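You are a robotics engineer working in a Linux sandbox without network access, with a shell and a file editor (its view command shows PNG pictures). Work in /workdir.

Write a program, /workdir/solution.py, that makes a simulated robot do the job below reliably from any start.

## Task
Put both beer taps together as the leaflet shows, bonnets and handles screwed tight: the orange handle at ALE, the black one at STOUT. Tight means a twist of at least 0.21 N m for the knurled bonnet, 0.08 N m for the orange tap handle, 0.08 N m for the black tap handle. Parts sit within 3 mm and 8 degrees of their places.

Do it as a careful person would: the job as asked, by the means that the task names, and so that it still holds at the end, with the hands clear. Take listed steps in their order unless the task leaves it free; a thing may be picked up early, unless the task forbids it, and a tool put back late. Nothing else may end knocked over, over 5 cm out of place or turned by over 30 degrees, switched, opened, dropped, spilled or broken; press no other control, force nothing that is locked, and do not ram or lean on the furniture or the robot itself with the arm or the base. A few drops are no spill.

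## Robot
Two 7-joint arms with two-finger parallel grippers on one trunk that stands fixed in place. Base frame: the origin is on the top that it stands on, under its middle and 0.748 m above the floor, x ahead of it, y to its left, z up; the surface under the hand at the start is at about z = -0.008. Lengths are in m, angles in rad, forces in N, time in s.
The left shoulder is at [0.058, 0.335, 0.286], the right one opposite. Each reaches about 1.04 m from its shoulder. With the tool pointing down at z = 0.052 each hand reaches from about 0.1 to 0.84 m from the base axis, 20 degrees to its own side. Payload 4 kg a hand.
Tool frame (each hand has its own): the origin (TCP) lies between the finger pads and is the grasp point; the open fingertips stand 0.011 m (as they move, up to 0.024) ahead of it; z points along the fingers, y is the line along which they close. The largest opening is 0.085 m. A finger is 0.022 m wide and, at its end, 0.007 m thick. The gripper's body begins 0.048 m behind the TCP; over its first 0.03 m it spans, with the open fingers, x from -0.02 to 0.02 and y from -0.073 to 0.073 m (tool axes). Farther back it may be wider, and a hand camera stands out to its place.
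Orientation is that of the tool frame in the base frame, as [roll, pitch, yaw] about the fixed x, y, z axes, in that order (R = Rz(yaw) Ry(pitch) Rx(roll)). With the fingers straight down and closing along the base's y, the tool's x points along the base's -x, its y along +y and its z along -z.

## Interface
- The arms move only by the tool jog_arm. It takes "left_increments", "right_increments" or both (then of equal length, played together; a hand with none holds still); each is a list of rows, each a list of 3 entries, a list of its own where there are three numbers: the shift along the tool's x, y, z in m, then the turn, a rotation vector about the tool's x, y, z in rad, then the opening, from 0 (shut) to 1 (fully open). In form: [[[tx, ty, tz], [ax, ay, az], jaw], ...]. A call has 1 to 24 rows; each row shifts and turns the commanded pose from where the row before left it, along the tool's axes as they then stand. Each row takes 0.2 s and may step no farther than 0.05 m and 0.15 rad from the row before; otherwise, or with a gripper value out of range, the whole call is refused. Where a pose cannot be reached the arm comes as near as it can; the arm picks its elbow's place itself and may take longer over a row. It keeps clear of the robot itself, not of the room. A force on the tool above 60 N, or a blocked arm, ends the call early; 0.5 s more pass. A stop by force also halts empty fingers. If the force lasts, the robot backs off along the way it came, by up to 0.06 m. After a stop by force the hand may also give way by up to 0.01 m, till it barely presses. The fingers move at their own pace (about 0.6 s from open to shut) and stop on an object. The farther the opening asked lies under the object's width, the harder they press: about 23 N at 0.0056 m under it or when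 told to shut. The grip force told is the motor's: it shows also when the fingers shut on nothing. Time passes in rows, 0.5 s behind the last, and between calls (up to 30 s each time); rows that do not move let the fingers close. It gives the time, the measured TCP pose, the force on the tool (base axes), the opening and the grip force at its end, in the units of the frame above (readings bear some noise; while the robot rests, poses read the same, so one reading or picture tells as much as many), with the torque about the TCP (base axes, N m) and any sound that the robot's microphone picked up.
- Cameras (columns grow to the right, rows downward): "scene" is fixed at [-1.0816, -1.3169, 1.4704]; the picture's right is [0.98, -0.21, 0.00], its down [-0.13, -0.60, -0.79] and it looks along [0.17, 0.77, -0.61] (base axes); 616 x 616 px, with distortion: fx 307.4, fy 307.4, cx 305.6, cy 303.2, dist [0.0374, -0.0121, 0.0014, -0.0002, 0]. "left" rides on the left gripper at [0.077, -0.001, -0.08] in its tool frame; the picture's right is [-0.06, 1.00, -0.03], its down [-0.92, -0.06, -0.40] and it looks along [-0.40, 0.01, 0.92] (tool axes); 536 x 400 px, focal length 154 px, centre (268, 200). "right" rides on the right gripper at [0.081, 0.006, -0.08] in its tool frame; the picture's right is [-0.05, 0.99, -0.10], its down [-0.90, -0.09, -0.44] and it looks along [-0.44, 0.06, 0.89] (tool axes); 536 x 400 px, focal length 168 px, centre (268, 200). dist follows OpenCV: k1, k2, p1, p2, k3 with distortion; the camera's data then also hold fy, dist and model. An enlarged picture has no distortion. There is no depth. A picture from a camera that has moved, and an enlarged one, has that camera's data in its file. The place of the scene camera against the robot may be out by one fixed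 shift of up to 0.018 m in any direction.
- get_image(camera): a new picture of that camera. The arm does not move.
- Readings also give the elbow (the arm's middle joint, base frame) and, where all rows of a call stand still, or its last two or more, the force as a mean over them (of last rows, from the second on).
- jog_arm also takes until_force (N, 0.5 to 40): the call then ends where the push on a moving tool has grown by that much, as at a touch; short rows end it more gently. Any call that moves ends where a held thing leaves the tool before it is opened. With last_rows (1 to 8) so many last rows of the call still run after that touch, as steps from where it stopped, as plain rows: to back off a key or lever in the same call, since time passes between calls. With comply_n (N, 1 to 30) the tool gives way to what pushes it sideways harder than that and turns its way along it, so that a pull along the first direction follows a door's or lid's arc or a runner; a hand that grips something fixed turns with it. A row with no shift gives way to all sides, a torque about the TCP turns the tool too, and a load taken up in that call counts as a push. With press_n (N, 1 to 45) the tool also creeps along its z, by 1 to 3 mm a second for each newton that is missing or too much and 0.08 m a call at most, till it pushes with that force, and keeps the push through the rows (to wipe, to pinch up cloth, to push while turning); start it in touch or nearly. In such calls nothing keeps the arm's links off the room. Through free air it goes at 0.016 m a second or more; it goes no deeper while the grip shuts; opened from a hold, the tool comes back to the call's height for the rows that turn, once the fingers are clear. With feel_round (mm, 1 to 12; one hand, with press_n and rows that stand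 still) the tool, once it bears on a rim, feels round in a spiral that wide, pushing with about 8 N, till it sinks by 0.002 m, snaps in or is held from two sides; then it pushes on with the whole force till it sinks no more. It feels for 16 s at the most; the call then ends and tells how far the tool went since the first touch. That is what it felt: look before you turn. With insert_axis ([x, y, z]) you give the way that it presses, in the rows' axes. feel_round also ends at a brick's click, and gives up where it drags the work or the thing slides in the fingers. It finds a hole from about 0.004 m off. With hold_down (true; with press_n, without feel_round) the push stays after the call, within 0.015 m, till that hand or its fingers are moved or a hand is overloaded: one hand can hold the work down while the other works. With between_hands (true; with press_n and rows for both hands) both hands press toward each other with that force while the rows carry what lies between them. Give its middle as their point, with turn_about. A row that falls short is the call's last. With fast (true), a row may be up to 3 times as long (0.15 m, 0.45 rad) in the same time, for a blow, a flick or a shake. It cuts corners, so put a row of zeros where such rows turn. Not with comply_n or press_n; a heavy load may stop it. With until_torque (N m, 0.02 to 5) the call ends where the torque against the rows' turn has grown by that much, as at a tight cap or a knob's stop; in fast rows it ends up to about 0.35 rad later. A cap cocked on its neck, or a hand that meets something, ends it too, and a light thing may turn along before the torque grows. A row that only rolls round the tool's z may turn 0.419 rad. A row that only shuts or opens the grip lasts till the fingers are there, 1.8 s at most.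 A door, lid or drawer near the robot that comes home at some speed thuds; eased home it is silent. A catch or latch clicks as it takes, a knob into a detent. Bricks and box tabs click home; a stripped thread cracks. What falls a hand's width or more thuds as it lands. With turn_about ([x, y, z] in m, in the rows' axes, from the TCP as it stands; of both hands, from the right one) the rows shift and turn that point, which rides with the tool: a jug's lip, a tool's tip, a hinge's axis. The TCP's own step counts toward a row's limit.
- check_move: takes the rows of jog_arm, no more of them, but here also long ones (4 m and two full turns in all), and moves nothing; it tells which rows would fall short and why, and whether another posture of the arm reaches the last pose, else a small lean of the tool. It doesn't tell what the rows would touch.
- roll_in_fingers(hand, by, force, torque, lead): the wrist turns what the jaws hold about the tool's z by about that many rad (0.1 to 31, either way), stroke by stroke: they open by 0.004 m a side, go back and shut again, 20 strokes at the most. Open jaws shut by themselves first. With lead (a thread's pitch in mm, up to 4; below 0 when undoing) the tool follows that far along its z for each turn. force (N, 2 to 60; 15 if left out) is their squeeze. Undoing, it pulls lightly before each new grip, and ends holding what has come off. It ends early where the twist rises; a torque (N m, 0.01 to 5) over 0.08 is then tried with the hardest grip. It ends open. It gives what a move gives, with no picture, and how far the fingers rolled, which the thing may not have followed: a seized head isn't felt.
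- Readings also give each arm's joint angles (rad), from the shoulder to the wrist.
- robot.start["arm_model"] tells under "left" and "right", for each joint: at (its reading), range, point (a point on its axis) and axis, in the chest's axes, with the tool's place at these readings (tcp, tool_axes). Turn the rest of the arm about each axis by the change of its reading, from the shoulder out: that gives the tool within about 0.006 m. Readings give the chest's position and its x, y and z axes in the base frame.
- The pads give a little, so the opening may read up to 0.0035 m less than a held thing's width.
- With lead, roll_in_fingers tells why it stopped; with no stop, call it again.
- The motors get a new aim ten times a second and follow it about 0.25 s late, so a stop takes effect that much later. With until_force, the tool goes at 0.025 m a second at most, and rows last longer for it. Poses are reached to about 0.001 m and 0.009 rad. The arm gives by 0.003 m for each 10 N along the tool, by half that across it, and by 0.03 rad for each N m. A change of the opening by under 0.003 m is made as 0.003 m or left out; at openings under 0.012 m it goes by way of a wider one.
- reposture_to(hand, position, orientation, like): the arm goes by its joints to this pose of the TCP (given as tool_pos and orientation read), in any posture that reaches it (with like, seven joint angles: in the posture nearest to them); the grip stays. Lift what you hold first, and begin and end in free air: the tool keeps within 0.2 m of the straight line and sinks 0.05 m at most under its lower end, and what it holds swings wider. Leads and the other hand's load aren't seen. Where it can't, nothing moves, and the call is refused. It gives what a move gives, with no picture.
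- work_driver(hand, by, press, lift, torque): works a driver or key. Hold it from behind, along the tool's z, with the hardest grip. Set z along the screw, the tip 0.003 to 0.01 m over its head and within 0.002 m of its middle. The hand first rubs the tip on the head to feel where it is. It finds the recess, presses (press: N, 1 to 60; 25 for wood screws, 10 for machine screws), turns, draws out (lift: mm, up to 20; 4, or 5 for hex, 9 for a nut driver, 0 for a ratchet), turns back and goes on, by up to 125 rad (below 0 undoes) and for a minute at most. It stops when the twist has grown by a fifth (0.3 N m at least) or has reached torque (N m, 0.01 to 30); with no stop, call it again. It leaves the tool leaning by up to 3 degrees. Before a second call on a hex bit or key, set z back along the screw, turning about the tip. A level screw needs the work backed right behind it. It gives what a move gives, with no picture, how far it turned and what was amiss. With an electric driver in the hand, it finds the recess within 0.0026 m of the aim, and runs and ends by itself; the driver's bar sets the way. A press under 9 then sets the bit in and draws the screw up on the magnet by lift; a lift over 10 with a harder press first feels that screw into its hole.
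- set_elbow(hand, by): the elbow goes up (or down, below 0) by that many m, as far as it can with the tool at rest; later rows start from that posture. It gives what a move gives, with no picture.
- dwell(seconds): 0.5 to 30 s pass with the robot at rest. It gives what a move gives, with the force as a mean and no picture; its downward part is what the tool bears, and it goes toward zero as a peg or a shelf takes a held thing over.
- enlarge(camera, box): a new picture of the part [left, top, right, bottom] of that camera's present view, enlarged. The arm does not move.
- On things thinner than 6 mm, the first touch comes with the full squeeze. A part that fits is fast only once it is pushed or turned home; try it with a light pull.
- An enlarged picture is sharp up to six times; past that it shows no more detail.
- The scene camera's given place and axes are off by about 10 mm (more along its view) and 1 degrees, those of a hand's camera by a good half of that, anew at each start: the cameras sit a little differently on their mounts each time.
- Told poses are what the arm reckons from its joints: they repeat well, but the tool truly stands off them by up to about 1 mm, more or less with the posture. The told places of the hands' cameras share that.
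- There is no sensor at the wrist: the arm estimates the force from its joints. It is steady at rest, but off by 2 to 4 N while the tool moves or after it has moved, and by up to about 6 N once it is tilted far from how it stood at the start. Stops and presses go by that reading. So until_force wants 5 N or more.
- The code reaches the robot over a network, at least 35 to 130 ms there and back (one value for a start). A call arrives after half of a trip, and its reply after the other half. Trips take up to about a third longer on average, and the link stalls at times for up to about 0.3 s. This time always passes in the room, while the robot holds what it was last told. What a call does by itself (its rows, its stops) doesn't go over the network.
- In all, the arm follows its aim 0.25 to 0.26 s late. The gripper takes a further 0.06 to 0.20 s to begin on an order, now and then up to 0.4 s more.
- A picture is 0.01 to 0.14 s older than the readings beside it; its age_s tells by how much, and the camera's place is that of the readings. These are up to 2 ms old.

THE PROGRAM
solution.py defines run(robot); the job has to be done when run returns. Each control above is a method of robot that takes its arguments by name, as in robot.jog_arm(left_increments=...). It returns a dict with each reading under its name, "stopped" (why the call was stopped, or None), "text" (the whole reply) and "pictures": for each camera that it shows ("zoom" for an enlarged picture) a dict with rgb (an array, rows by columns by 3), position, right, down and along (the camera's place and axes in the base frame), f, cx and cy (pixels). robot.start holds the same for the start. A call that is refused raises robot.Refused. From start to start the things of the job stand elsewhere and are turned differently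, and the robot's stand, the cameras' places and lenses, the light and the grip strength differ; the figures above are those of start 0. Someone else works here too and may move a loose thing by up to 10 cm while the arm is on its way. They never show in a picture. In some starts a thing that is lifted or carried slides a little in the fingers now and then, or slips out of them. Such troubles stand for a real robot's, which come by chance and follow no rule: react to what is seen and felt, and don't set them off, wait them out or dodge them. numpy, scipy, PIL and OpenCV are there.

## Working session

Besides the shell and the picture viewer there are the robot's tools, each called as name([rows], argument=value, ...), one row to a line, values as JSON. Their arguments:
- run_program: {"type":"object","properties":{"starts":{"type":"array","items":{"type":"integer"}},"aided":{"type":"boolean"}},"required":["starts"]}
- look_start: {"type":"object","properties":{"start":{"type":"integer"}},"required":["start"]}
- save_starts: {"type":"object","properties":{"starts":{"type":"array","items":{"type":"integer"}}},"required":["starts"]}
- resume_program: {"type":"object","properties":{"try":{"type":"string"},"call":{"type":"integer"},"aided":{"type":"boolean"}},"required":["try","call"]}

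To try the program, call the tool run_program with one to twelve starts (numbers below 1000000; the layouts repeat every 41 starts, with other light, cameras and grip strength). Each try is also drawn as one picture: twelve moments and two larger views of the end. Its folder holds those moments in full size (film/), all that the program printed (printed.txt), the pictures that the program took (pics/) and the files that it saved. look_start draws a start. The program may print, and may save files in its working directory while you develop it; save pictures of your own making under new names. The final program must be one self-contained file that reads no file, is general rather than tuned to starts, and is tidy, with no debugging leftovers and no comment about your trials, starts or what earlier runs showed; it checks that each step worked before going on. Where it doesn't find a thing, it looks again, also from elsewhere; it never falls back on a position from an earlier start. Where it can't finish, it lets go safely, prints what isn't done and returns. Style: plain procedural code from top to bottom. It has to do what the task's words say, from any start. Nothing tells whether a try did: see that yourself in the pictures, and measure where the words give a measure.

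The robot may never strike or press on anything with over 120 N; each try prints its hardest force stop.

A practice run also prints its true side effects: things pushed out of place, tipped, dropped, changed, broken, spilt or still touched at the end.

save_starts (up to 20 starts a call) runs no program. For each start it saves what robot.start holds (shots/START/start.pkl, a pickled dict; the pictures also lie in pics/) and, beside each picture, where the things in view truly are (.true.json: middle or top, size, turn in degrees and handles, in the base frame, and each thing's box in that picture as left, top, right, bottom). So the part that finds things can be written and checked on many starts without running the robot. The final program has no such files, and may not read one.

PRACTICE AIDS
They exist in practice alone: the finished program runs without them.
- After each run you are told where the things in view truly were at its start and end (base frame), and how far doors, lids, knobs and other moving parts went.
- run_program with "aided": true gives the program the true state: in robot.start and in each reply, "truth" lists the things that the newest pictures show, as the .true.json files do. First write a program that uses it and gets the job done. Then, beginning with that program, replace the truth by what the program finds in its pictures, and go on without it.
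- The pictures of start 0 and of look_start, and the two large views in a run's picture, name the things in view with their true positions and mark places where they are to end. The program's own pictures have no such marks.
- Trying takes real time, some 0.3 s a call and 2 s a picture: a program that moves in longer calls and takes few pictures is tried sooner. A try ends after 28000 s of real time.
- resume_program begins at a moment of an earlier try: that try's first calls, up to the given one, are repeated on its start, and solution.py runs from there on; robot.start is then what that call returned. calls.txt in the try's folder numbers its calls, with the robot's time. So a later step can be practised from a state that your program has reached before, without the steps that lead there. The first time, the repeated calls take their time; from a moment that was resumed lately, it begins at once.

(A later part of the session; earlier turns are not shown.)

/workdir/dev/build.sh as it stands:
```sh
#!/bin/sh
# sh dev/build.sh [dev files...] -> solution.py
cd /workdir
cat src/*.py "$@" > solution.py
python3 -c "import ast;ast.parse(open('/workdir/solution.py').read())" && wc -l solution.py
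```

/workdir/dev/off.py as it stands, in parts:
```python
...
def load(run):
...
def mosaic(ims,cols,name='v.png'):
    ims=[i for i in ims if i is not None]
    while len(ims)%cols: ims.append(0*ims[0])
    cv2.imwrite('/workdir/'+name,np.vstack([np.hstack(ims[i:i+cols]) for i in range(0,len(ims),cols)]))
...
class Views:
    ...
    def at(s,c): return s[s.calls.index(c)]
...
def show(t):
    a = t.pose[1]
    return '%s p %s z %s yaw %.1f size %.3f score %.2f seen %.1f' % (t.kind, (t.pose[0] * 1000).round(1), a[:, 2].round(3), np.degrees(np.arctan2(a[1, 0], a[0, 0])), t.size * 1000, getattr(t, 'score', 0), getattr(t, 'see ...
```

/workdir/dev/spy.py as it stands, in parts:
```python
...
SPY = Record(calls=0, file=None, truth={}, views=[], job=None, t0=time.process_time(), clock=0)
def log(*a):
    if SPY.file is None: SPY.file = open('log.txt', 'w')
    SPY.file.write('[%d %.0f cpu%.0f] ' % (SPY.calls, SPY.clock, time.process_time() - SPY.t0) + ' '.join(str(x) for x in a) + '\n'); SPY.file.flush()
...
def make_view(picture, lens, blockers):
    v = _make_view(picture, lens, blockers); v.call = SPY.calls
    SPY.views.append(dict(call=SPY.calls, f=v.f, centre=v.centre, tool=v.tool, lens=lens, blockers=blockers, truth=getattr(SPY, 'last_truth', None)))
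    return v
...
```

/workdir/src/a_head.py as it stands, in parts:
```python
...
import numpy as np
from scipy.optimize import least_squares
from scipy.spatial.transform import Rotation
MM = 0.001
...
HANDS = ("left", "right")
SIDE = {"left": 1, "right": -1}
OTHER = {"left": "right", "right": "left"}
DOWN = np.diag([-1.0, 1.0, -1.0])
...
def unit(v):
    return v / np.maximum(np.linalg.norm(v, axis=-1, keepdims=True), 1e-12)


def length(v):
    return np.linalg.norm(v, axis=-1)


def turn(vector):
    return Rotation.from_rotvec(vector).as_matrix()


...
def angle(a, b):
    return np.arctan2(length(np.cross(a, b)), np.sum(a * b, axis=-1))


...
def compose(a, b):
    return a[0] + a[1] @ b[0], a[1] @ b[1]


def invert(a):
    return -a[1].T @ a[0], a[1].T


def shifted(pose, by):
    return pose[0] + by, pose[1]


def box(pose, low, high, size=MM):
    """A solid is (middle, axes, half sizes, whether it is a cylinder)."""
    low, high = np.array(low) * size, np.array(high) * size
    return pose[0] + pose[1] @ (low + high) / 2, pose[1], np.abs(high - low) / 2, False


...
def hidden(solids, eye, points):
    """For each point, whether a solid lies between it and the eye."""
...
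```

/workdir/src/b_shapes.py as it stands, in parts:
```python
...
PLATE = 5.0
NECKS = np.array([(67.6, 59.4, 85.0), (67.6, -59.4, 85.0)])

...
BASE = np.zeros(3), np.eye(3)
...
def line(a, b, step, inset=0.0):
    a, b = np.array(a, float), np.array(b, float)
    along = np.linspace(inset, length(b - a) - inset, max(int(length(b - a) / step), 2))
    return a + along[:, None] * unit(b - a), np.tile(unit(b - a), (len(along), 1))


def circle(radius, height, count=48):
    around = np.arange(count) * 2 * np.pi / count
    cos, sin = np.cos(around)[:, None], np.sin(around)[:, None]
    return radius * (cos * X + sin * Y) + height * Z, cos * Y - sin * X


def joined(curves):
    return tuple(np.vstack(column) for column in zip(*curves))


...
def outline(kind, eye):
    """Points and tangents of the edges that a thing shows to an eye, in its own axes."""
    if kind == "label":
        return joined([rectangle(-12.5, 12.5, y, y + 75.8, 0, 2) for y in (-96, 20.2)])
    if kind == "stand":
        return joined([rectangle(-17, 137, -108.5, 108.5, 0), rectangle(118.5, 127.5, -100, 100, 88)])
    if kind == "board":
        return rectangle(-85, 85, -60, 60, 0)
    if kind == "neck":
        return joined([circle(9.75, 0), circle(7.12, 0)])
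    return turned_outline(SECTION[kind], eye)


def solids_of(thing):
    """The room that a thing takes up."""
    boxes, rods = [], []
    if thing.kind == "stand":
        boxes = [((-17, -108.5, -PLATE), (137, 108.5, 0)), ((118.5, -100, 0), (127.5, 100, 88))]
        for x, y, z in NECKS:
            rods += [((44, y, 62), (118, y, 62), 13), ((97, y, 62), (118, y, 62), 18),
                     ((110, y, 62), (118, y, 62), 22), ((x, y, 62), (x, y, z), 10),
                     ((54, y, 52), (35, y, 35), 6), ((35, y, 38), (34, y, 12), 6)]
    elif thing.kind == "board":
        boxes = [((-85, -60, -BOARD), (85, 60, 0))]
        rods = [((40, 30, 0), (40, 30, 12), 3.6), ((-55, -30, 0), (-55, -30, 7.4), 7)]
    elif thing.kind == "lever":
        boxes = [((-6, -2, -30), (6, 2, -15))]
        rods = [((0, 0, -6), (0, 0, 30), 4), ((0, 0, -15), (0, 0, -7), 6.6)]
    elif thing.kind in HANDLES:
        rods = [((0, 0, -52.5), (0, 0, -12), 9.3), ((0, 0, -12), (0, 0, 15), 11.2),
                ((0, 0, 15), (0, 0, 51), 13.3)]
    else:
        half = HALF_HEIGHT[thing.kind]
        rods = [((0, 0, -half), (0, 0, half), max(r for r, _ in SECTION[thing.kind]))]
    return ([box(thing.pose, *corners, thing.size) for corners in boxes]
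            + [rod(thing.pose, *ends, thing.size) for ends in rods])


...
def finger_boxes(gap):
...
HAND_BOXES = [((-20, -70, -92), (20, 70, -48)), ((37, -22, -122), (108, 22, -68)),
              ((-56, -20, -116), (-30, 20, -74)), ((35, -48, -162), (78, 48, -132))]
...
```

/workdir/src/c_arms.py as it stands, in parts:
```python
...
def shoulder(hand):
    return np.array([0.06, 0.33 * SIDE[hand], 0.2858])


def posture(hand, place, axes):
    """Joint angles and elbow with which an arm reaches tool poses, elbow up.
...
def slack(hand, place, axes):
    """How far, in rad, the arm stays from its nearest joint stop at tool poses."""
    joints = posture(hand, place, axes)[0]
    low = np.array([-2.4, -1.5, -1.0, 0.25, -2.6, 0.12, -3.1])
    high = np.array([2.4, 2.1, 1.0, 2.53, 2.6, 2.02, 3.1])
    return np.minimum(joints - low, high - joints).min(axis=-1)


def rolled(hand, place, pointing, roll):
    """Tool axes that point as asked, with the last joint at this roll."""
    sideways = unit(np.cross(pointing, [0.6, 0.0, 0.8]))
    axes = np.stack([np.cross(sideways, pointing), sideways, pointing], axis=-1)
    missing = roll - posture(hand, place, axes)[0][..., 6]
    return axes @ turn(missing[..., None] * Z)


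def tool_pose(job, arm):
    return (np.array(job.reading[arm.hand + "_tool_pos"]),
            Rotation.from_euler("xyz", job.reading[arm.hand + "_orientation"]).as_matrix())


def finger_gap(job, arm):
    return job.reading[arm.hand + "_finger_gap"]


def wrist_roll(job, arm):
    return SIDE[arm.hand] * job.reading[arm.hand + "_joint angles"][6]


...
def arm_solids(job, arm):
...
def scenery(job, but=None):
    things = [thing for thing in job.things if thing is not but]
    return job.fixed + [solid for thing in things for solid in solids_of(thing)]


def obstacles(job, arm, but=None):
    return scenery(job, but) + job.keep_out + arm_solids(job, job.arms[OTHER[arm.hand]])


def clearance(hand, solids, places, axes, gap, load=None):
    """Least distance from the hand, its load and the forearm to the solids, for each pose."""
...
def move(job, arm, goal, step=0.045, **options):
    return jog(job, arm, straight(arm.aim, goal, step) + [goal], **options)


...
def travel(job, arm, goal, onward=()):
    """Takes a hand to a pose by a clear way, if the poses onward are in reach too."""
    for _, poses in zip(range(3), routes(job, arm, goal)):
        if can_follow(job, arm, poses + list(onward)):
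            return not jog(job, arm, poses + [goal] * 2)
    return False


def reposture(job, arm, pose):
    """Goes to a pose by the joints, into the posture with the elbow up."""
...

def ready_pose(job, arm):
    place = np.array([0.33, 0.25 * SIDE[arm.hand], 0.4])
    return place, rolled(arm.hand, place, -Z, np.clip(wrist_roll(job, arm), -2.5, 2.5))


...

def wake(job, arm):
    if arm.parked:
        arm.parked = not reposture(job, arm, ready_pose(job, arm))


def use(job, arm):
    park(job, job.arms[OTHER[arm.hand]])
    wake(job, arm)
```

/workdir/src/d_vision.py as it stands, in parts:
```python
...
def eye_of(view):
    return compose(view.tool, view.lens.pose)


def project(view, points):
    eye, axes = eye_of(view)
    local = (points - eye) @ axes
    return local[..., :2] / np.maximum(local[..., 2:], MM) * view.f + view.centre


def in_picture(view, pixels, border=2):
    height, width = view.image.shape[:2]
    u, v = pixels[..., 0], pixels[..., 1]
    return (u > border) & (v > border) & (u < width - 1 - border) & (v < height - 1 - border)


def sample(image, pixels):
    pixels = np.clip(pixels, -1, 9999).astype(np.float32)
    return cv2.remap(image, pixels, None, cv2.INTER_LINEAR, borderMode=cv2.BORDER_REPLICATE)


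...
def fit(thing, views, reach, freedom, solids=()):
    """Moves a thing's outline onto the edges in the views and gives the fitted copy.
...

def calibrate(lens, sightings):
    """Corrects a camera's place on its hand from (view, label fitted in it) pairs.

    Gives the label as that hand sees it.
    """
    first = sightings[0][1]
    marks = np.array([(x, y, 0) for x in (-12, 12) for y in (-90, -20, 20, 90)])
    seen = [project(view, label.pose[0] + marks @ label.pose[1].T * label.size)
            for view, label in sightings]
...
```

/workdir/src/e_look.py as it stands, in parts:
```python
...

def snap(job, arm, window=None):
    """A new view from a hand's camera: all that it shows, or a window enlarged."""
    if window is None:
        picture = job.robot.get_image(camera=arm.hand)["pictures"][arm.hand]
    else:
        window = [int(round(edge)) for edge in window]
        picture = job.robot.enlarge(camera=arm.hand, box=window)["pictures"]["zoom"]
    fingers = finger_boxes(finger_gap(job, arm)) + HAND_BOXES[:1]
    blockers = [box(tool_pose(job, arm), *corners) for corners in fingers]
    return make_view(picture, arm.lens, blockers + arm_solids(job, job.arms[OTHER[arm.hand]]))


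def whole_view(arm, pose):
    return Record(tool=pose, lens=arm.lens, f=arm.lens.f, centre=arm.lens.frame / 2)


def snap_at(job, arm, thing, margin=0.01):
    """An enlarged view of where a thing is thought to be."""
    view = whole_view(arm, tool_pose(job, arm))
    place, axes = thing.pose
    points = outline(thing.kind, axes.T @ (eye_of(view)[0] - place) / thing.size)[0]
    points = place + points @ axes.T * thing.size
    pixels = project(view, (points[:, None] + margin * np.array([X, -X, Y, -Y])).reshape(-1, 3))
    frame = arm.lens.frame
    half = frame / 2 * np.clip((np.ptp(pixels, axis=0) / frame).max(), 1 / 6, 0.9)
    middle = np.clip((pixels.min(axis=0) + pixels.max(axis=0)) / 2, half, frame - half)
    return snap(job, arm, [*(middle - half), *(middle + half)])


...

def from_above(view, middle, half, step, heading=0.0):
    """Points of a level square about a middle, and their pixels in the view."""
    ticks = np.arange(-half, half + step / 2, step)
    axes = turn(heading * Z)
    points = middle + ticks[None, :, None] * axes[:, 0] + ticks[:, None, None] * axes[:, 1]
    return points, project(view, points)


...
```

View /workdir/v.png

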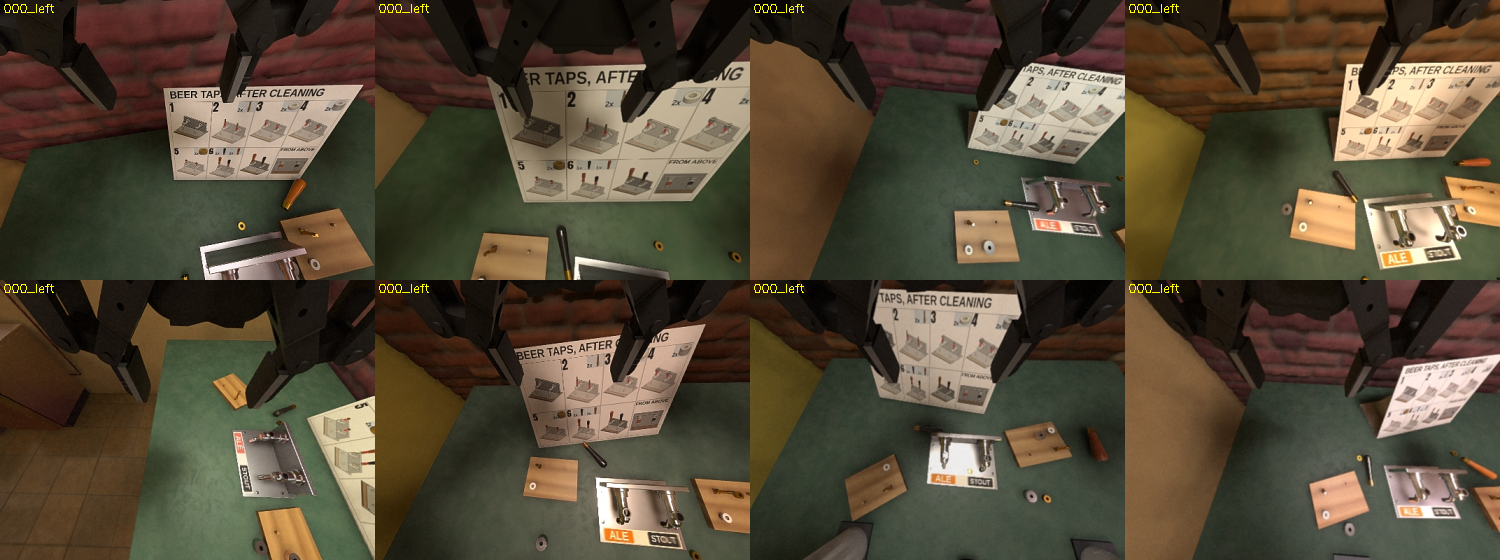

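```bash
cd /workdir; python3 - <<'E'
s=open('/workdir/src/e_look.py').read()
a=s.index('def from_above(')
s=s[:a]
open('/workdir/src/e_look.py','w').write(s)
s=open('/workdir/src/a_head.py').read()
s=s.replace("from scipy.optimize","from scipy.fft import fft2, ifft2\nfrom scipy.optimize")
open('/workdir/src/a_head.py','w').write(s)
s=open('/workdir/src/c_arms.py').read()
a=s.index('def ready_pose(');b=s.index('def wake(')
s=s[:a]+'''def ready_pose(arm):
    place = np.array([0.33, 0.22 * SIDE[arm.hand], 0.39])
    return place, rolled(arm.hand, place, -Z, 0.0)


def park(job, arm):
    """Lifts an arm high over its own column, out of the other's way."""
    if not arm.parked:
        travel(job, arm, ready_pose(arm))
        place = np.array([0.31, 0.33 * SIDE[arm.hand], 0.7])
        arm.parked = reposture(job, arm, (place, rolled(arm.hand, place, unit(X - Z), 0.0)))


'''+s[b:].replace("ready_pose(job, arm)","ready_pose(arm)")
open('/workdir/src/c_arms.py','w').write(s)
E
cat > src/f_find.py <<'E'
# ---------------------------------------------------------------- searching

PLAN = 768


def plan_of(views):
    """The edges in views from one eye, laid on the table at 1 mm a cell.

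    Each cell holds its edge's doubled direction as a complex number no longer than 1.
    """
    eye = eye_of(views[0])[0]
    ticks = (np.arange(PLAN) - (PLAN - 1) / 2) * MM
    points = eye * [1, 1, 0] + ticks[None, :, None] * X + ticks[:, None, None] * Y
    field = np.zeros((PLAN, PLAN), np.complex64)
    for view in views:
        pixels = project(view, points)
        image, inside = sample(view.image, pixels), in_picture(view, pixels, 1)
        rise = cv2.Sobel(image, -1, 1, 0, scale=0.125) + 1j * cv2.Sobel(image, -1, 0, 1, scale=0.125)
        rise = np.sum(rise[inside] ** 2, axis=1)
        field[inside] = rise / (np.abs(rise) + (3 * view.grain) ** 2)
    return Record(eye=eye, field=field, views=views)


def matches(plan, thing, headings, cell, count):
    """The best places and headings for a thing's outline in a plan, at the thing's height."""
    cells = PLAN // cell
    field = fft2(plan.field.reshape(cells, cell, cells, cell).mean(axis=(1, 3)))
    waves = np.fft.fftfreq(cells).astype(np.float32)
    field *= np.exp(-8 * (waves ** 2 + waves[:, None] ** 2))
    place, axes = thing.pose
    points, tangents = (part @ axes.T for part in outline(thing.kind, axes.T @ [1, 2, 2000]))
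    height = place[2] + np.median(points[:, 2]) * thing.size
    grown = plan.eye[2] / (plan.eye[2] - height)
    points, tangents = points @ [1, 1j, 0] * thing.size * grown / MM / cell, tangents @ [1, 1j, 0]
    best, best_heading = np.zeros((2, cells, cells), np.float32)
    for heading in headings:
        spots, stamp = points * np.exp(1j * heading), np.zeros((cells, cells), np.complex64)
        np.add.at(stamp, (np.rint(spots.imag).astype(int), np.rint(spots.real).astype(int)),
                  -(tangents * np.exp(1j * heading)) ** 2 / len(points))
        score = ifft2(field * np.conj(fft2(stamp))).real
        best_heading[score > best] = heading
        best = np.maximum(best, score)
    rows, columns = np.nonzero((best > 0) & (best == cv2.dilate(best, np.ones((9, 9)))))
    found = []
    for k in np.argsort(-best[rows, columns])[:count]:
        aside = (np.array([columns[k], rows[k]]) - (cells - 1) / 2) * cell * MM / grown
        pose = (np.array([*(plan.eye[:2] + aside), place[2]]),
                turn(best_heading[rows[k], columns[k]] * Z) @ axes)
        found.append(Record(kind=thing.kind, size=thing.size, pose=pose, eye=plan.eye,
                            score=best[rows[k], columns[k]]))
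    return found


E
cat >> dev/off.py <<'E'
def truth(s):
    T={}
    for f in glob.glob(f'/workdir/shots/{s}/pics/*.true.json'):
        j=json.load(open(f));j=j if isinstance(j,list) else j.get('things',j)
        for t in j: T[(t['name'],tuple(t['centre']))]=t
    return list(T.values())
E
cat > dev/lab.py <<'E'
from off import *
for s in range(4):
    d,lens,views=load(f'runs/007_start{s}')
    V=[v for v in views if v.tag=='survey']
    for i in range(0,len(V),4):
        t=time.time();P=plan_of(V[i:i+4]);t1=time.time()
        M=matches(P,Record(kind='label',size=MM,pose=BASE),np.arange(0,np.pi,0.04),3,4);t2=time.time()
        F=[fit(m,P.views,0.008,[.01,.01,0,0,0,.1,.06]) for m in M]
        print(s,P.eye.round(2),[(m.pose[0][:2].round(2).tolist(),round(float(m.score),2),round(float(f.score),2)) for m,f in zip(M,F)],'%.2f %.2f %.2f'%(t1-t,t2-t1,time.time()-t2),flush=True)
E
timeout 300 python3 dev/lab.py
```

```text
0 [0.22 0.3  0.43] [([0.19, -0.05], 0.43, 0.83), ([0.2, 0.06], 0.42, 0.5), ([0.55, 0.61], 0.42, 0.28), ([0.5, 0.05], 0.36, 0.32)] 0.29 0.11 0.07
0 [ 0.22 -0.3   0.43] [([0.19, -0.06], 0.75, 0.87), ([0.2, 0.06], 0.4, 0.5), ([0.18, -0.17], 0.37, 0.47), ([0.31, -0.12], 0.33, 0.18)] 0.21 0.11 0.10
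0 [0.39 0.2  0.43] [([0.19, -0.06], 0.67, 0.85), ([0.32, -0.06], 0.46, 0.41), ([0.76, 0.2], 0.45, 0.54), ([0.6, 0.15], 0.44, 0.35)] 0.20 0.11 0.09
0 [0.22 0.03 0.43] [([0.19, -0.06], 0.81, 0.86), ([0.42, 0.21], 0.43, 0.07), ([0.2, 0.06], 0.42, 0.45), ([0.19, -0.18], 0.42, 0.45)] 0.20 0.12 0.12
0 [ 0.39 -0.19  0.43] [([0.31, -0.06], 0.53, 0.49), ([0.47, -0.14], 0.37, 0.36), ([0.47, -0.17], 0.36, 0.28), ([0.49, -0.04], 0.34, 0.21)] 0.20 0.11 0.12
0 [ 0.34 -0.02  0.43] [([0.19, -0.06], 0.71, 0.86), ([0.47, -0.18], 0.38, 0.21), ([0.31, -0.05], 0.37, 0.37), ([0.48, -0.15], 0.36, 0.25)] 0.21 0.11 0.10
1 [0.22 0.3  0.42] [([0.15, 0.16], 0.35, 0.2), ([0.19, 0.03], 0.33, 0.38), ([0.12, 0.06], 0.28, 0.28), ([0.17, 0.0], 0.28, 0.39)] 0.24 0.15 0.09
1 [ 0.22 -0.3   0.42] [([0.14, -0.1], 0.62, 0.87), ([0.47, -0.18], 0.38, 0.25), ([0.33, -0.29], 0.38, 0.1), ([0.47, -0.22], 0.36, 0.21)] 0.23 0.15 0.11
1 [0.39 0.19 0.42] [([0.46, -0.01], 0.34, 0.4), ([0.66, 0.38], 0.31, 0.17), ([0.55, 0.09], 0.3, 0.26), ([0.65, 0.49], 0.3, 0.15)] 0.23 0.15 0.11
1 [0.22 0.02 0.42] [([0.13, -0.1], 0.5, 0.77), ([0.45, -0.24], 0.39, 0.28), ([0.15, 0.17], 0.37, 0.32), ([0.27, -0.07], 0.35, 0.55)] 0.24 0.15 0.12
1 [ 0.39 -0.2   0.42] [([0.33, -0.29], 0.52, 0.27), ([0.27, -0.09], 0.49, 0.22), ([0.27, -0.06], 0.46, 0.16), ([0.32, -0.22], 0.41, 0.33)] 0.22 0.15 0.13
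1 [ 0.34 -0.03  0.42] [([0.27, -0.06], 0.58, 0.57), ([0.27, -0.11], 0.54, 0.49), ([0.33, -0.29], 0.52, 0.31), ([0.31, -0.18], 0.43, 0.37)] 0.22 0.15 0.12
2 [0.22 0.3  0.43] [([0.23, -0.01], 0.36, 0.76), ([0.24, 0.1], 0.35, 0.45), ([0.37, 0.01], 0.29, 0.13), ([0.37, 0.03], 0.28, 0.24)] 0.22 0.13 0.12
2 [ 0.22 -0.3   0.42] [([0.22, -0.02], 0.66, 0.84), ([0.21, -0.14], 0.35, 0.45), ([0.55, 0.02], 0.35, 0.37), ([0.23, -0.67], 0.34, 0.11)] 0.21 0.13 0.10
2 [0.38 0.2  0.43] [([0.23, -0.01], 0.4, 0.73), ([0.29, 0.3], 0.39, 0.26), ([0.36, -0.01], 0.36, 0.24), ([0.65, 0.08], 0.33, 0.2)] 0.21 0.14 0.12
2 [0.21 0.03 0.43] [([0.23, -0.01], 0.66, 0.82), ([0.24, 0.1], 0.37, 0.41), ([0.22, -0.13], 0.34, 0.46), ([0.3, 0.3], 0.31, 0.11)] 0.27 0.14 0.13
2 [ 0.39 -0.2   0.42] [([0.23, -0.02], 0.47, 0.83), ([0.36, -0.02], 0.43, 0.34), ([0.49, -0.23], 0.41, 0.28), ([0.35, -0.05], 0.4, 0.39)] 0.21 0.13 0.10
2 [ 0.34 -0.03  0.42] [([0.22, -0.02], 0.68, 0.84), ([0.23, 0.09], 0.35, 0.5), ([0.49, -0.24], 0.35, 0.24), ([0.54, 0.0], 0.34, 0.18)] 0.23 0.19 0.13
3 [0.22 0.31 0.43] [([0.31, 0.07], 0.39, 0.18), ([0.31, 0.06], 0.39, 0.23), ([0.3, 0.05], 0.38, 0.27), ([0.47, 0.06], 0.35, 0.14)] 0.19 0.10 0.11
3 [ 0.22 -0.3   0.42] [([0.22, -0.07], 0.6, 0.86), ([0.21, -0.18], 0.37, 0.41), ([0.22, 0.01], 0.33, 0.37), ([0.22, -0.14], 0.33, 0.28)] 0.18 0.11 0.09
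3 [0.39 0.2  0.43] [([0.56, 0.19], 0.38, 0.27), ([0.59, 0.2], 0.38, 0.28), ([0.48, 0.08], 0.38, 0.35), ([0.38, 0.08], 0.36, 0.16)] 0.18 0.10 0.09
3 [0.22 0.03 0.43] [([0.22, -0.06], 0.64, 0.83), ([0.5, -0.14], 0.42, 0.35), ([0.22, 0.02], 0.41, 0.32), ([0.5, -0.16], 0.39, 0.3)] 0.18 0.11 0.11
3 [ 0.39 -0.22  0.43] [([0.34, -0.06], 0.43, 0.38), ([0.5, -0.15], 0.38, 0.27), ([0.5, -0.14], 0.37, 0.29), ([0.48, 0.08], 0.34, 0.35)] 0.19 0.11 0.11
3 [ 0.34 -0.04  0.42] [([0.22, -0.06], 0.64, 0.84), ([0.22, -0.1], 0.37, 0.39), ([0.23, 0.05], 0.37, 0.46), ([0.5, -0.18], 0.36, 0.24)] 0.19 0.11 0.12
```

```bash
cd /workdir; python3 - <<'E'
s=open('/workdir/src/b_shapes.py').read()
s=s.replace('''    if kind == "neck":
''','''    if kind == "leaflet":
        corners = [(-98, -213, 0), (-98, 213, 0), (0, 213, 269), (0, -213, 269)]
        return joined([line(a, b, 10, 8) for a, b in zip(corners, np.roll(corners, -1, axis=0))])
    if kind == "neck":
''')
s=s.replace('''    boxes, rods = [], []
    if thing.kind == "stand":''','''    boxes, rods = [], []
    if thing.kind == "leaflet":
        leaves = [compose(thing.pose, (269 * thing.size * Z, turn(lean * Y))) for lean in (0.35, -0.35)]
        wall = box(thing.pose, (125, -1500, -100), (300, 1500, 1500))
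        return [box(leaf, (-2, -214, -287), (2, 214, 1), thing.size) for leaf in leaves] + [wall]
    if thing.kind == "stand":''')
s=s.replace("NECKS = np.array([(67.6, 59.4, 85.0), (67.6, -59.4, 85.0)])","NECKS = np.array([(67.3, 58.0, 84.7), (67.3, -58.0, 84.7)])")
open('/workdir/src/b_shapes.py','w').write(s)
E
cat > dev/q.py <<'E'
from off import *
ims=[]
for s in (1,6,8,14,22,27,39,24,35):
    d=pickle.load(open(f'shots/{s}/start.pkl','rb'));L=[t for t in truth(s) if 'leaflet' in t['name']][0]
    V=[make_view(d['pictures'][h],Record(told=BASE,pose=BASE),[]) for h in HANDS]
    t=Record(kind='leaflet',pose=(np.array([*L['centre'][:2],L['foot_top_z'][0]]),turn(np.radians(L['yaw']+90)*Z)),size=L['size'][0]/426)
    f=fit(t,V,0.02,[.02,.02,0,0,0,.1,0]);print(s,L['size'],show(t)[8:],'\n   ',show(f)[8:])
    im=V[0].rgb[...,::-1].copy()
    for u,v in project(V[0],t.pose[0]+outline('leaflet',Z)[0]@t.pose[1].T*t.size): cv2.circle(im,(int(u),int(v)),1,(255,255,0),-1)
    for x,c in ((125,(0,255,255)),(175,(255,0,255))):
      for u,v in project(V[0],t.pose[0]+line((x,-600,0),(x,600,0),20)[0]@t.pose[1].T*MM): cv2.circle(im,(int(u),int(v)),1,c,-1)
    ims.append(im[::-1,::-1])
mosaic(ims,3)
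E
python3 dev/q.py
```

```text
1 [0.407, 0.187, 0.257] p [ 537. -114.   -4.] z [0. 0. 1.] yaw -4.0 size 0.955 score 0.00 seen 0.0 
    p [ 545.  -113.5   -4. ] z [ 0. -0.  1.] yaw -4.0 size 0.955 score 0.41 seen 1.7
6 [0.424, 0.194, 0.268] p [540. -81.  -9.] z [0. 0. 1.] yaw 2.0 size 0.995 score 0.00 seen 0.0 
    p [544.1 -79.5  -9. ] z [-0.  0.  1.] yaw 2.0 size 0.995 score 0.41 seen 1.8
8 [0.414, 0.19, 0.262] p [586. 115.  -1.] z [0. 0. 1.] yaw -10.0 size 0.972 score 0.00 seen 0.0 
    p [590.6 120.3  -1. ] z [ 0. -0.  1.] yaw -9.7 size 0.972 score 0.32 seen 1.9
14 [0.435, 0.2, 0.275] p [533. 145.  -6.] z [0. 0. 1.] yaw 6.0 size 1.021 score 0.00 seen 0.0 
    p [536.4 154.6  -6. ] z [0. 0. 1.] yaw 6.3 size 1.021 score 0.43 seen 1.9
22 [0.452, 0.207, 0.286] p [625. 121.  -7.] z [0. 0. 1.] yaw -9.0 size 1.061 score 0.00 seen 0.0 
    p [627.6 119.5  -7. ] z [-0. -0.  1.] yaw -9.1 size 1.061 score 0.40 seen 1.7
27 [0.389, 0.178, 0.246] p [609.  36.  -9.] z [0. 0. 1.] yaw 17.0 size 0.913 score 0.00 seen 0.0 
    p [615.7  28.4  -9. ] z [-0.  0.  1.] yaw 17.7 size 0.913 score 0.39 seen 1.8
39 [0.43, 0.197, 0.271] p [ 462. -282.   -7.] z [0. 0. 1.] yaw -88.0 size 1.009 score 0.00 seen 0.0 
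    p [ 459.6 -288.5   -7. ] z [ 0. -0.  1.] yaw -89.2 size 1.009 score 0.30 seen 1.3
24 [0.389, 0.178, 0.246] p [501. 110.  -2.] z [0. 0. 1.] yaw -3.0 size 0.913 score 0.00 seen 0.0 
    p [506.5 113.   -2. ] z [ 0. -0.  1.] yaw -2.9 size 0.913 score 0.30 seen 1.4
35 [0.406, 0.186, 0.257] p [488.  39.   0.] z [0. 0. 1.] yaw -5.0 size 0.953 score 0.00 seen 0.0 
    p [495.1  42.   -0. ] z [-0.  0.  1.] yaw -4.4 size 0.953 score 0.37 seen 1.7
```

View /workdir/v.png

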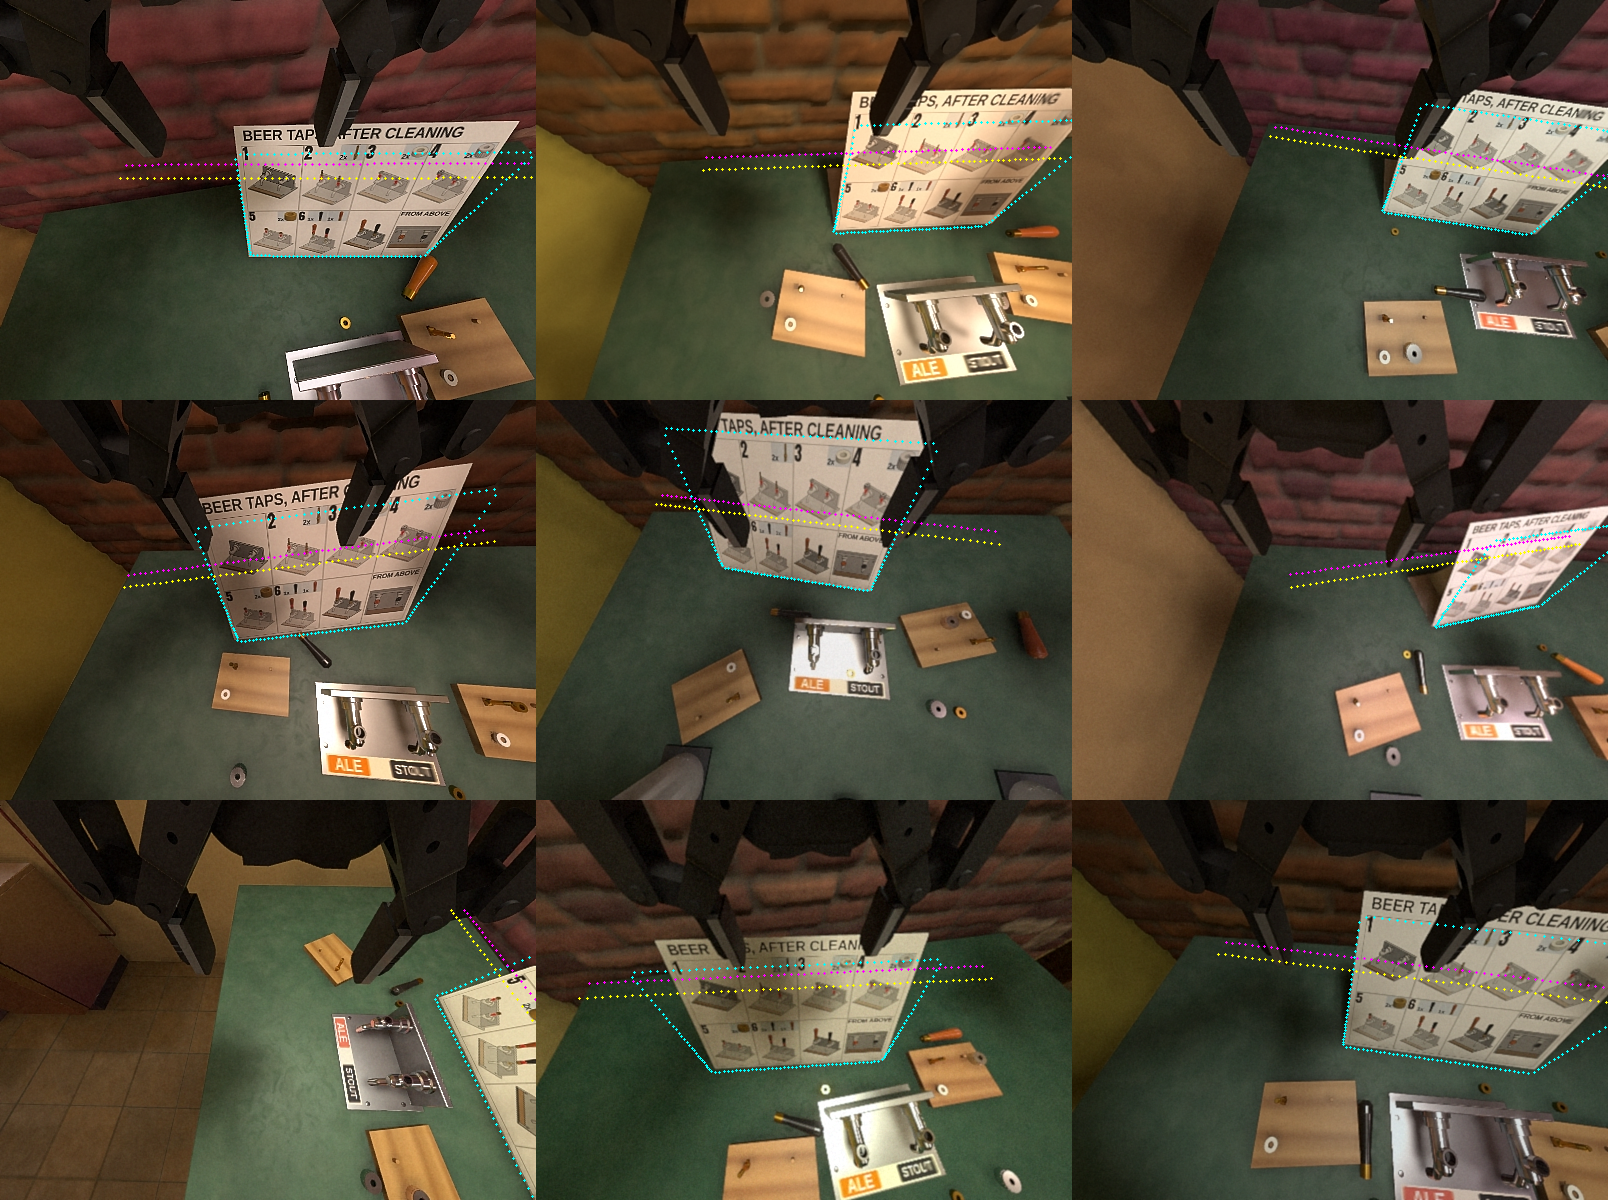

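```bash
cd /workdir; cat > dev/q.py <<'E'
from off import *
D=[]
for s in (1,6,8,14,22,27,24,35):
    d=pickle.load(open(f'shots/{s}/start.pkl','rb'));T=truth(s);L=[t for t in T if 'leaflet' in t['name']][0];B=[t for t in T if 'board' in t['name']][0]
    print(s,round(L['size'][0]/.426,3),round(B['size'][0]/.170,3),end=' | ')
    V=[make_view(d['pictures'][h],Record(told=BASE,pose=BASE),[]) for h in HANDS]
    D.append((Record(kind='leaflet',pose=(np.array([*L['centre'][:2],L['foot_top_z'][0]]),turn(np.radians(L['yaw']+90)*Z)),size=L['size'][0]/426),V))
for x in range(30,111,10):
    def outline(k,e):
        corners = [(-98, -213, 0), (-98, 213, 0), (x, 213, 268), (x, -213, 268)]
        return joined([line(a, b, 10, 8) for a, b in zip(corners, np.roll(corners, -1, axis=0))])
    print(x,np.mean([fit(t,[v],0.012,[.01,.01,.005,.01,.01,.02,0]).score for t,V in D for v in V]).round(3))
E
python3 dev/q.py
```

```text
1 0.955 1.053 | 6 0.995 1.071 | 8 0.972 0.976 | 14 1.021 0.953 | 22 1.061 1.035 | 27 0.913 0.971 | 24 0.913 0.924 | 35 0.953 1.024 | 30 0.512
40 0.512
50 0.512
60 0.512
70 0.512
80 0.512
90 0.512
100 0.512
110 0.512
```

```bash
cd /workdir; sed -i 's/^    print(x,np.mean/    import off;off.outline=outline;print(x,np.mean/; s/range(30,111,10)/range(40,106,6)/' dev/q.py; python3 dev/q.py | tail -11 | cut -c1-60 | tr '\n' ';'
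```

```text
1 0.955 1.053 | 6 0.995 1.071 | 8 0.972 0.976 | 14 1.021 0.9;46 0.637;52 0.709;58 0.69;64 0.68;70 0.637;76 0.589;82 0.55;88 0.532;94 0.506;100 0.476;
```

```bash
cd /workdir; python3 - <<'E'
s=open('/workdir/src/b_shapes.py').read()
s=s.replace("(0, 213, 269), (0, -213, 269)]","(57, 213, 268), (57, -213, 268)]")
a=s.index('        leaves = [');b=s.index('    if thing.kind == "stand":\n        boxes')
s=s[:a]+'''        sheet = compose(thing.pose, (-98 * thing.size * X, turn(0.524 * Y)))
        wall = box(thing.pose, (75, -1500, -100), (300, 1500, 1500))
        return [box(sheet, (-1, -215, 0), (50, 215, 311), thing.size), wall,
                box(thing.pose, (-30, -215, 0), (98, 215, 115), thing.size)]
'''+s[b:]
open('/workdir/src/b_shapes.py','w').write(s)

s=open('/workdir/src/e_look.py').read()
a=s.index('def snap(');b=s.index('def whole_view')
s=s[:a]+'''def view_of(job, arm, picture):
    fingers = finger_boxes(finger_gap(job, arm)) + HAND_BOXES[:1]
    blockers = [box(tool_pose(job, arm), *corners) for corners in fingers]
    return make_view(picture, arm.lens, blockers + arm_solids(job, job.arms[OTHER[arm.hand]]))


def snap(job, arm):
    return view_of(job, arm, job.robot.get_image(camera=arm.hand)["pictures"][arm.hand])


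def snap_window(job, arm, middle, share):
    """An enlarged view of this share of the picture's width, about a pixel."""
    half = arm.lens.frame * share / 2
    middle = np.clip(middle, half, arm.lens.frame - half)
    window = [int(round(edge)) for edge in (*(middle - half), *(middle + half))]
    return view_of(job, arm, job.robot.enlarge(camera=arm.hand, box=window)["pictures"]["zoom"])


'''+s[b:]
a=s.index('    frame = arm.lens.frame\n')
s=s[:a]+'''    share = np.clip((np.ptp(pixels, axis=0) / arm.lens.frame).max(), 1 / 6, 0.9)
    return snap_window(job, arm, (pixels.min(axis=0) + pixels.max(axis=0)) / 2, share)


def snap_around(job, arm, place):
    """Four enlarged views that meet at a place."""
    middle = project(whole_view(arm, tool_pose(job, arm)), place)
    return [snap_window(job, arm, middle + 0.155 * arm.lens.frame * (u, v), 1 / 3)
            for u in (-1, 1) for v in (-1, 1)]


def go_look(job, arm, target, far, steep, roll=None, after=(), thing=None):
    """Takes a camera to about this far from a target, with a free line of sight.

    It looks about steep rad off the vertical, and from another side than the views after
    which it comes.
    """
    out = unit((target - shoulder(arm.hand)) * [1, 1, 0])
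    sights = np.array([Z] + [turn(bearing * Z) @ turn(slope * Y) @ Z for slope in (0.2, 0.4, 0.6, 0.8)
                             for bearing in np.arange(12) * np.pi / 6])
    turns = np.array([turn(lean * np.cross(Z, out)) @ turn(yaw * Z) @ DOWN
                      for lean in (0, -0.35, 0.35, 0.7) for yaw in np.arange(18) * np.pi / 9])
    sight, axes = np.tile(sights, (len(turns), 1)), np.repeat(turns, len(sights), axis=0)
    ray = np.einsum("ni,nij->nj", -sight, axes)
    usable = (ray[:, 0] > -0.4) & (ray[:, 0] < 0.15) & (np.abs(ray[:, 1]) < 0.45)
    rim, others = target + circle(0.012, 0, 6)[0], scenery(job, thing)
    blocked = np.tile([hidden(others, target + far * s, rim).mean() for s in sights], len(turns))
    solids = obstacles(job, arm)
    for extra in (0, 0.07, 0.16):
        places = target + (far + extra) * sight - axes @ arm.lens.pose[0]
        rolls = posture(arm.hand, places, axes)[0][:, 6]
        cost = 4 * np.abs(angle(sight, Z) - steep) + 3 * angle(axes[..., 2], -Z) + 12 * blocked
        cost += length(places - arm.aim[0])
        cost += 0.3 * np.abs(rolls - wrist_roll(job, arm)) if roll is None else 3 * np.abs(rolls - roll)
        for view in after:
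            cost += 8 * np.maximum(0.7 - angle(sight, eye_of(view)[0] - target), 0)
        order = np.flatnonzero(usable & (slack(arm.hand, places, axes) > 0.1))
        order = order[np.argsort(cost[order])][:200]
        order = order[clearance(arm.hand, solids, places[order], axes[order], arm.gap, arm.load) > 0.018]
        if any(travel(job, arm, (places[k], axes[k])) for k in order[:30:6]):
            return True
    return False


'''
open('/workdir/src/e_look.py','w').write(s)
E
cat > src/g_scene.py <<'E'
# ---------------------------------------------------------------- getting to know the bench

def find_label(views):
    """The label, if it shows, with its x axis toward the stand's back plate."""
    label = Record(kind="label", size=MM, pose=BASE)
    guesses = matches(plan_of(views), label, np.arange(0, np.pi, 0.04), 3, 6)
    label = best_of([fit(guess, views, 0.008, [0.01, 0.01, 0, 0, 0, 0.1, 0.06]) for guess in guesses])
    if label.score < 0.66 or label.seen < 0.7:
        return None
    stands = [Record(kind="stand", size=label.size, pose=(label.pose[0], label.pose[1] @ turn(half * Z)))
              for half in (0, np.pi)]
    stand = best_of([fit(stand, views, 0.006, [0.003, 0.003, 0.003, 0, 0, 0.01, 0.01]) for stand in stands])
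    return Record(kind="label", size=label.size, pose=(label.pose[0], stand.pose[1]))


def find_leaflet(stand, views):
    """The leaflet: a light sheet that leans somewhere behind the stand."""
    points = outline("leaflet", Z)[0][::5] * MM
    inward = 0.03 * unit(points.mean(axis=0) - points)
    ahead, aside = np.meshgrid(np.arange(0.15, 0.55, 0.0125), np.arange(-0.4, 0.4, 0.02))
    places = stand.pose[0] + (ahead.reshape(-1, 1) * X + aside.reshape(-1, 1) * Y
                              - PLATE * MM * Z) @ stand.pose[1].T
    guesses = []
    for heading in np.arange(-0.6, 0.61, 0.06):
        axes, score = stand.pose[1] @ turn(heading * Z), 0
        for view in views:
            pixels = [project(view, places[:, None] + (points + way) @ axes.T) for way in (inward, -inward)]
            inner, outer = (sample(view.image, some).min(axis=2) for some in pixels)
            shows = in_picture(view, pixels[0]) & in_picture(view, pixels[1])
            score += np.mean(np.tanh((inner - outer - 1) / 2) * shows, axis=1)
        guesses.append(Record(kind="leaflet", size=MM, pose=(places[score.argmax()], axes), score=score.max()))
    guesses.sort(key=lambda guess: -guess.score)
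    return best_of([fit(guess, views, 0.03, [0.02, 0.02, 0, 0, 0, 0.1, 0.06]) for guess in guesses[:4]])


def calibrate_camera(job, arm, label):
    """Looks at the label with the wrist rolled five ways, to learn how the camera sits."""
    views = []
    for _ in range(3):
        rolls = np.linspace(2.4, -2.4, 5) * np.copysign(1, wrist_roll(job, arm))
        for roll, steep in zip(rolls, (0.2, 0.6, 0.3, 0.6, 0.2)):
            if go_look(job, arm, label.pose[0], 0.24 / np.cos(steep), steep, roll, views[-2:]):
                views.append(snap_at(job, arm, label, 0.025))
        seen = label
        for reach in (0.014, 0.004):
            rough = [fit(seen, [view], reach, [0.01, 0.01, 0.01, 0, 0, 0.1, 0]) for view in views]
            sightings = [(view, fit(guess, [view], 0.002, [0.01, 0.01, 0.01, 0.02, 0.02, 0.1, 0]))
                         for view, guess in zip(views, rough)]
            sightings = [(view, found) for view, found in sightings if found.score > 0.6]
            if len(sightings) > 1:
                seen = calibrate(arm.lens, sightings)
        if len(sightings) > 3 and seen.misfit < 1:
            return seen
    return None


E
python3 - <<'E'
s=open('/workdir/src/d_vision.py').read()
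s=s.replace('''def calibrate(lens''','''def best_of(things):
    return max(things, key=lambda thing: thing.score)


def calibrate(lens''')
open('/workdir/src/d_vision.py','w').write(s)
E
cat > dev/e8.py <<'E'
def test(job):
    left, right = job.arms.values()
    wides = [view_of(job, arm, job.robot.start['pictures'][arm.hand]) for arm in (left, right)]
    job.start_views = SPY.views[:]; SPY.views.clear()
    job.keep_out = [box(BASE, (-300, -900, -60), (1000, 900, 300)), box(BASE, (600, -900, 0), (900, 900, 900))]
    for arm in (left, right):
        move(job, arm, shifted(arm.aim, max(0.39 - arm.aim[0][2], 0) * Z))
    use(job, left)
    log('parked', right.parked, travel(job, left, ready_pose(left)), reposture(job, left, ready_pose(left)))
    job.stations = []
    for x, y in ((0.2, 0), (0.4, 0.1), (0.17, 0.17), (0.17, -0.17)):
        place = np.array([x, y, 0])
        if go_look(job, left, place, 0.44, 0, roll=2.2):
            wides.append(snap(job, left))
            views = snap_around(job, left, place); job.stations.append([v.call for v in views])
            label = find_label(views)
            if label: break
    log(show(label), len(job.stations))
    stand = Record(kind='stand', pose=label.pose, size=label.size)
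    leaflet = find_leaflet(stand, wides); log(show(leaflet), [(t['centre'], t['yaw'] + 90, t['size'][0] / .426) for t in job.robot.start['truth'] if 'leaflet' in t['name']])
    job.things += [stand, leaflet]
    job.keep_out = [box(BASE, (-300, -900, -60), (1000, 900, 120))]
    job.labels = []; job.necks = []
    for arm in (left, right):
        use(job, arm)
        label = calibrate_camera(job, arm, label); job.labels.append(label)
        log(show(label), label.misfit, compose(invert(arm.lens.told), arm.lens.pose)[0] * 1000)
        stand.pose, stand.size = label.pose, label.size
        spots = sorted([compose(stand.pose, (np.array([x, y, 0]), np.eye(3)))[0] for x in (-0.02, 0.2) for y in (-0.32, 0, 0.32)], key=lambda p: -p[1])
        for place in (spots[:3][::-1] if arm is left else spots[3:]):
            ok = go_look(job, arm, place, 0.41, 0)
            log('station', place, ok, compose(arm.aim, arm.lens.pose)[0], arm.aim[1][:, 2])
            if ok:
                views = snap_around(job, arm, place); job.stations.append([v.call for v in views])
        neck = Record(kind='neck', pose=compose(stand.pose, (NECKS[int(arm is right)] * stand.size, np.eye(3))), size=stand.size)
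        views = []
        for k in range(2):
            ok = go_look(job, arm, neck.pose[0], 0.19, 0.6, after=views)
            views.append(snap_at(job, arm, neck))
        neck = fit(neck, views, 0.003, [.003, .003, .003, 0, 0, 0, 0]); job.necks.append(neck)
        log(ok, show(neck), compose(invert(stand.pose), neck.pose)[0] / stand.size)
E
sh dev/build.sh dev/spy.py dev/e8.py
```

```text
996 solution.py
```

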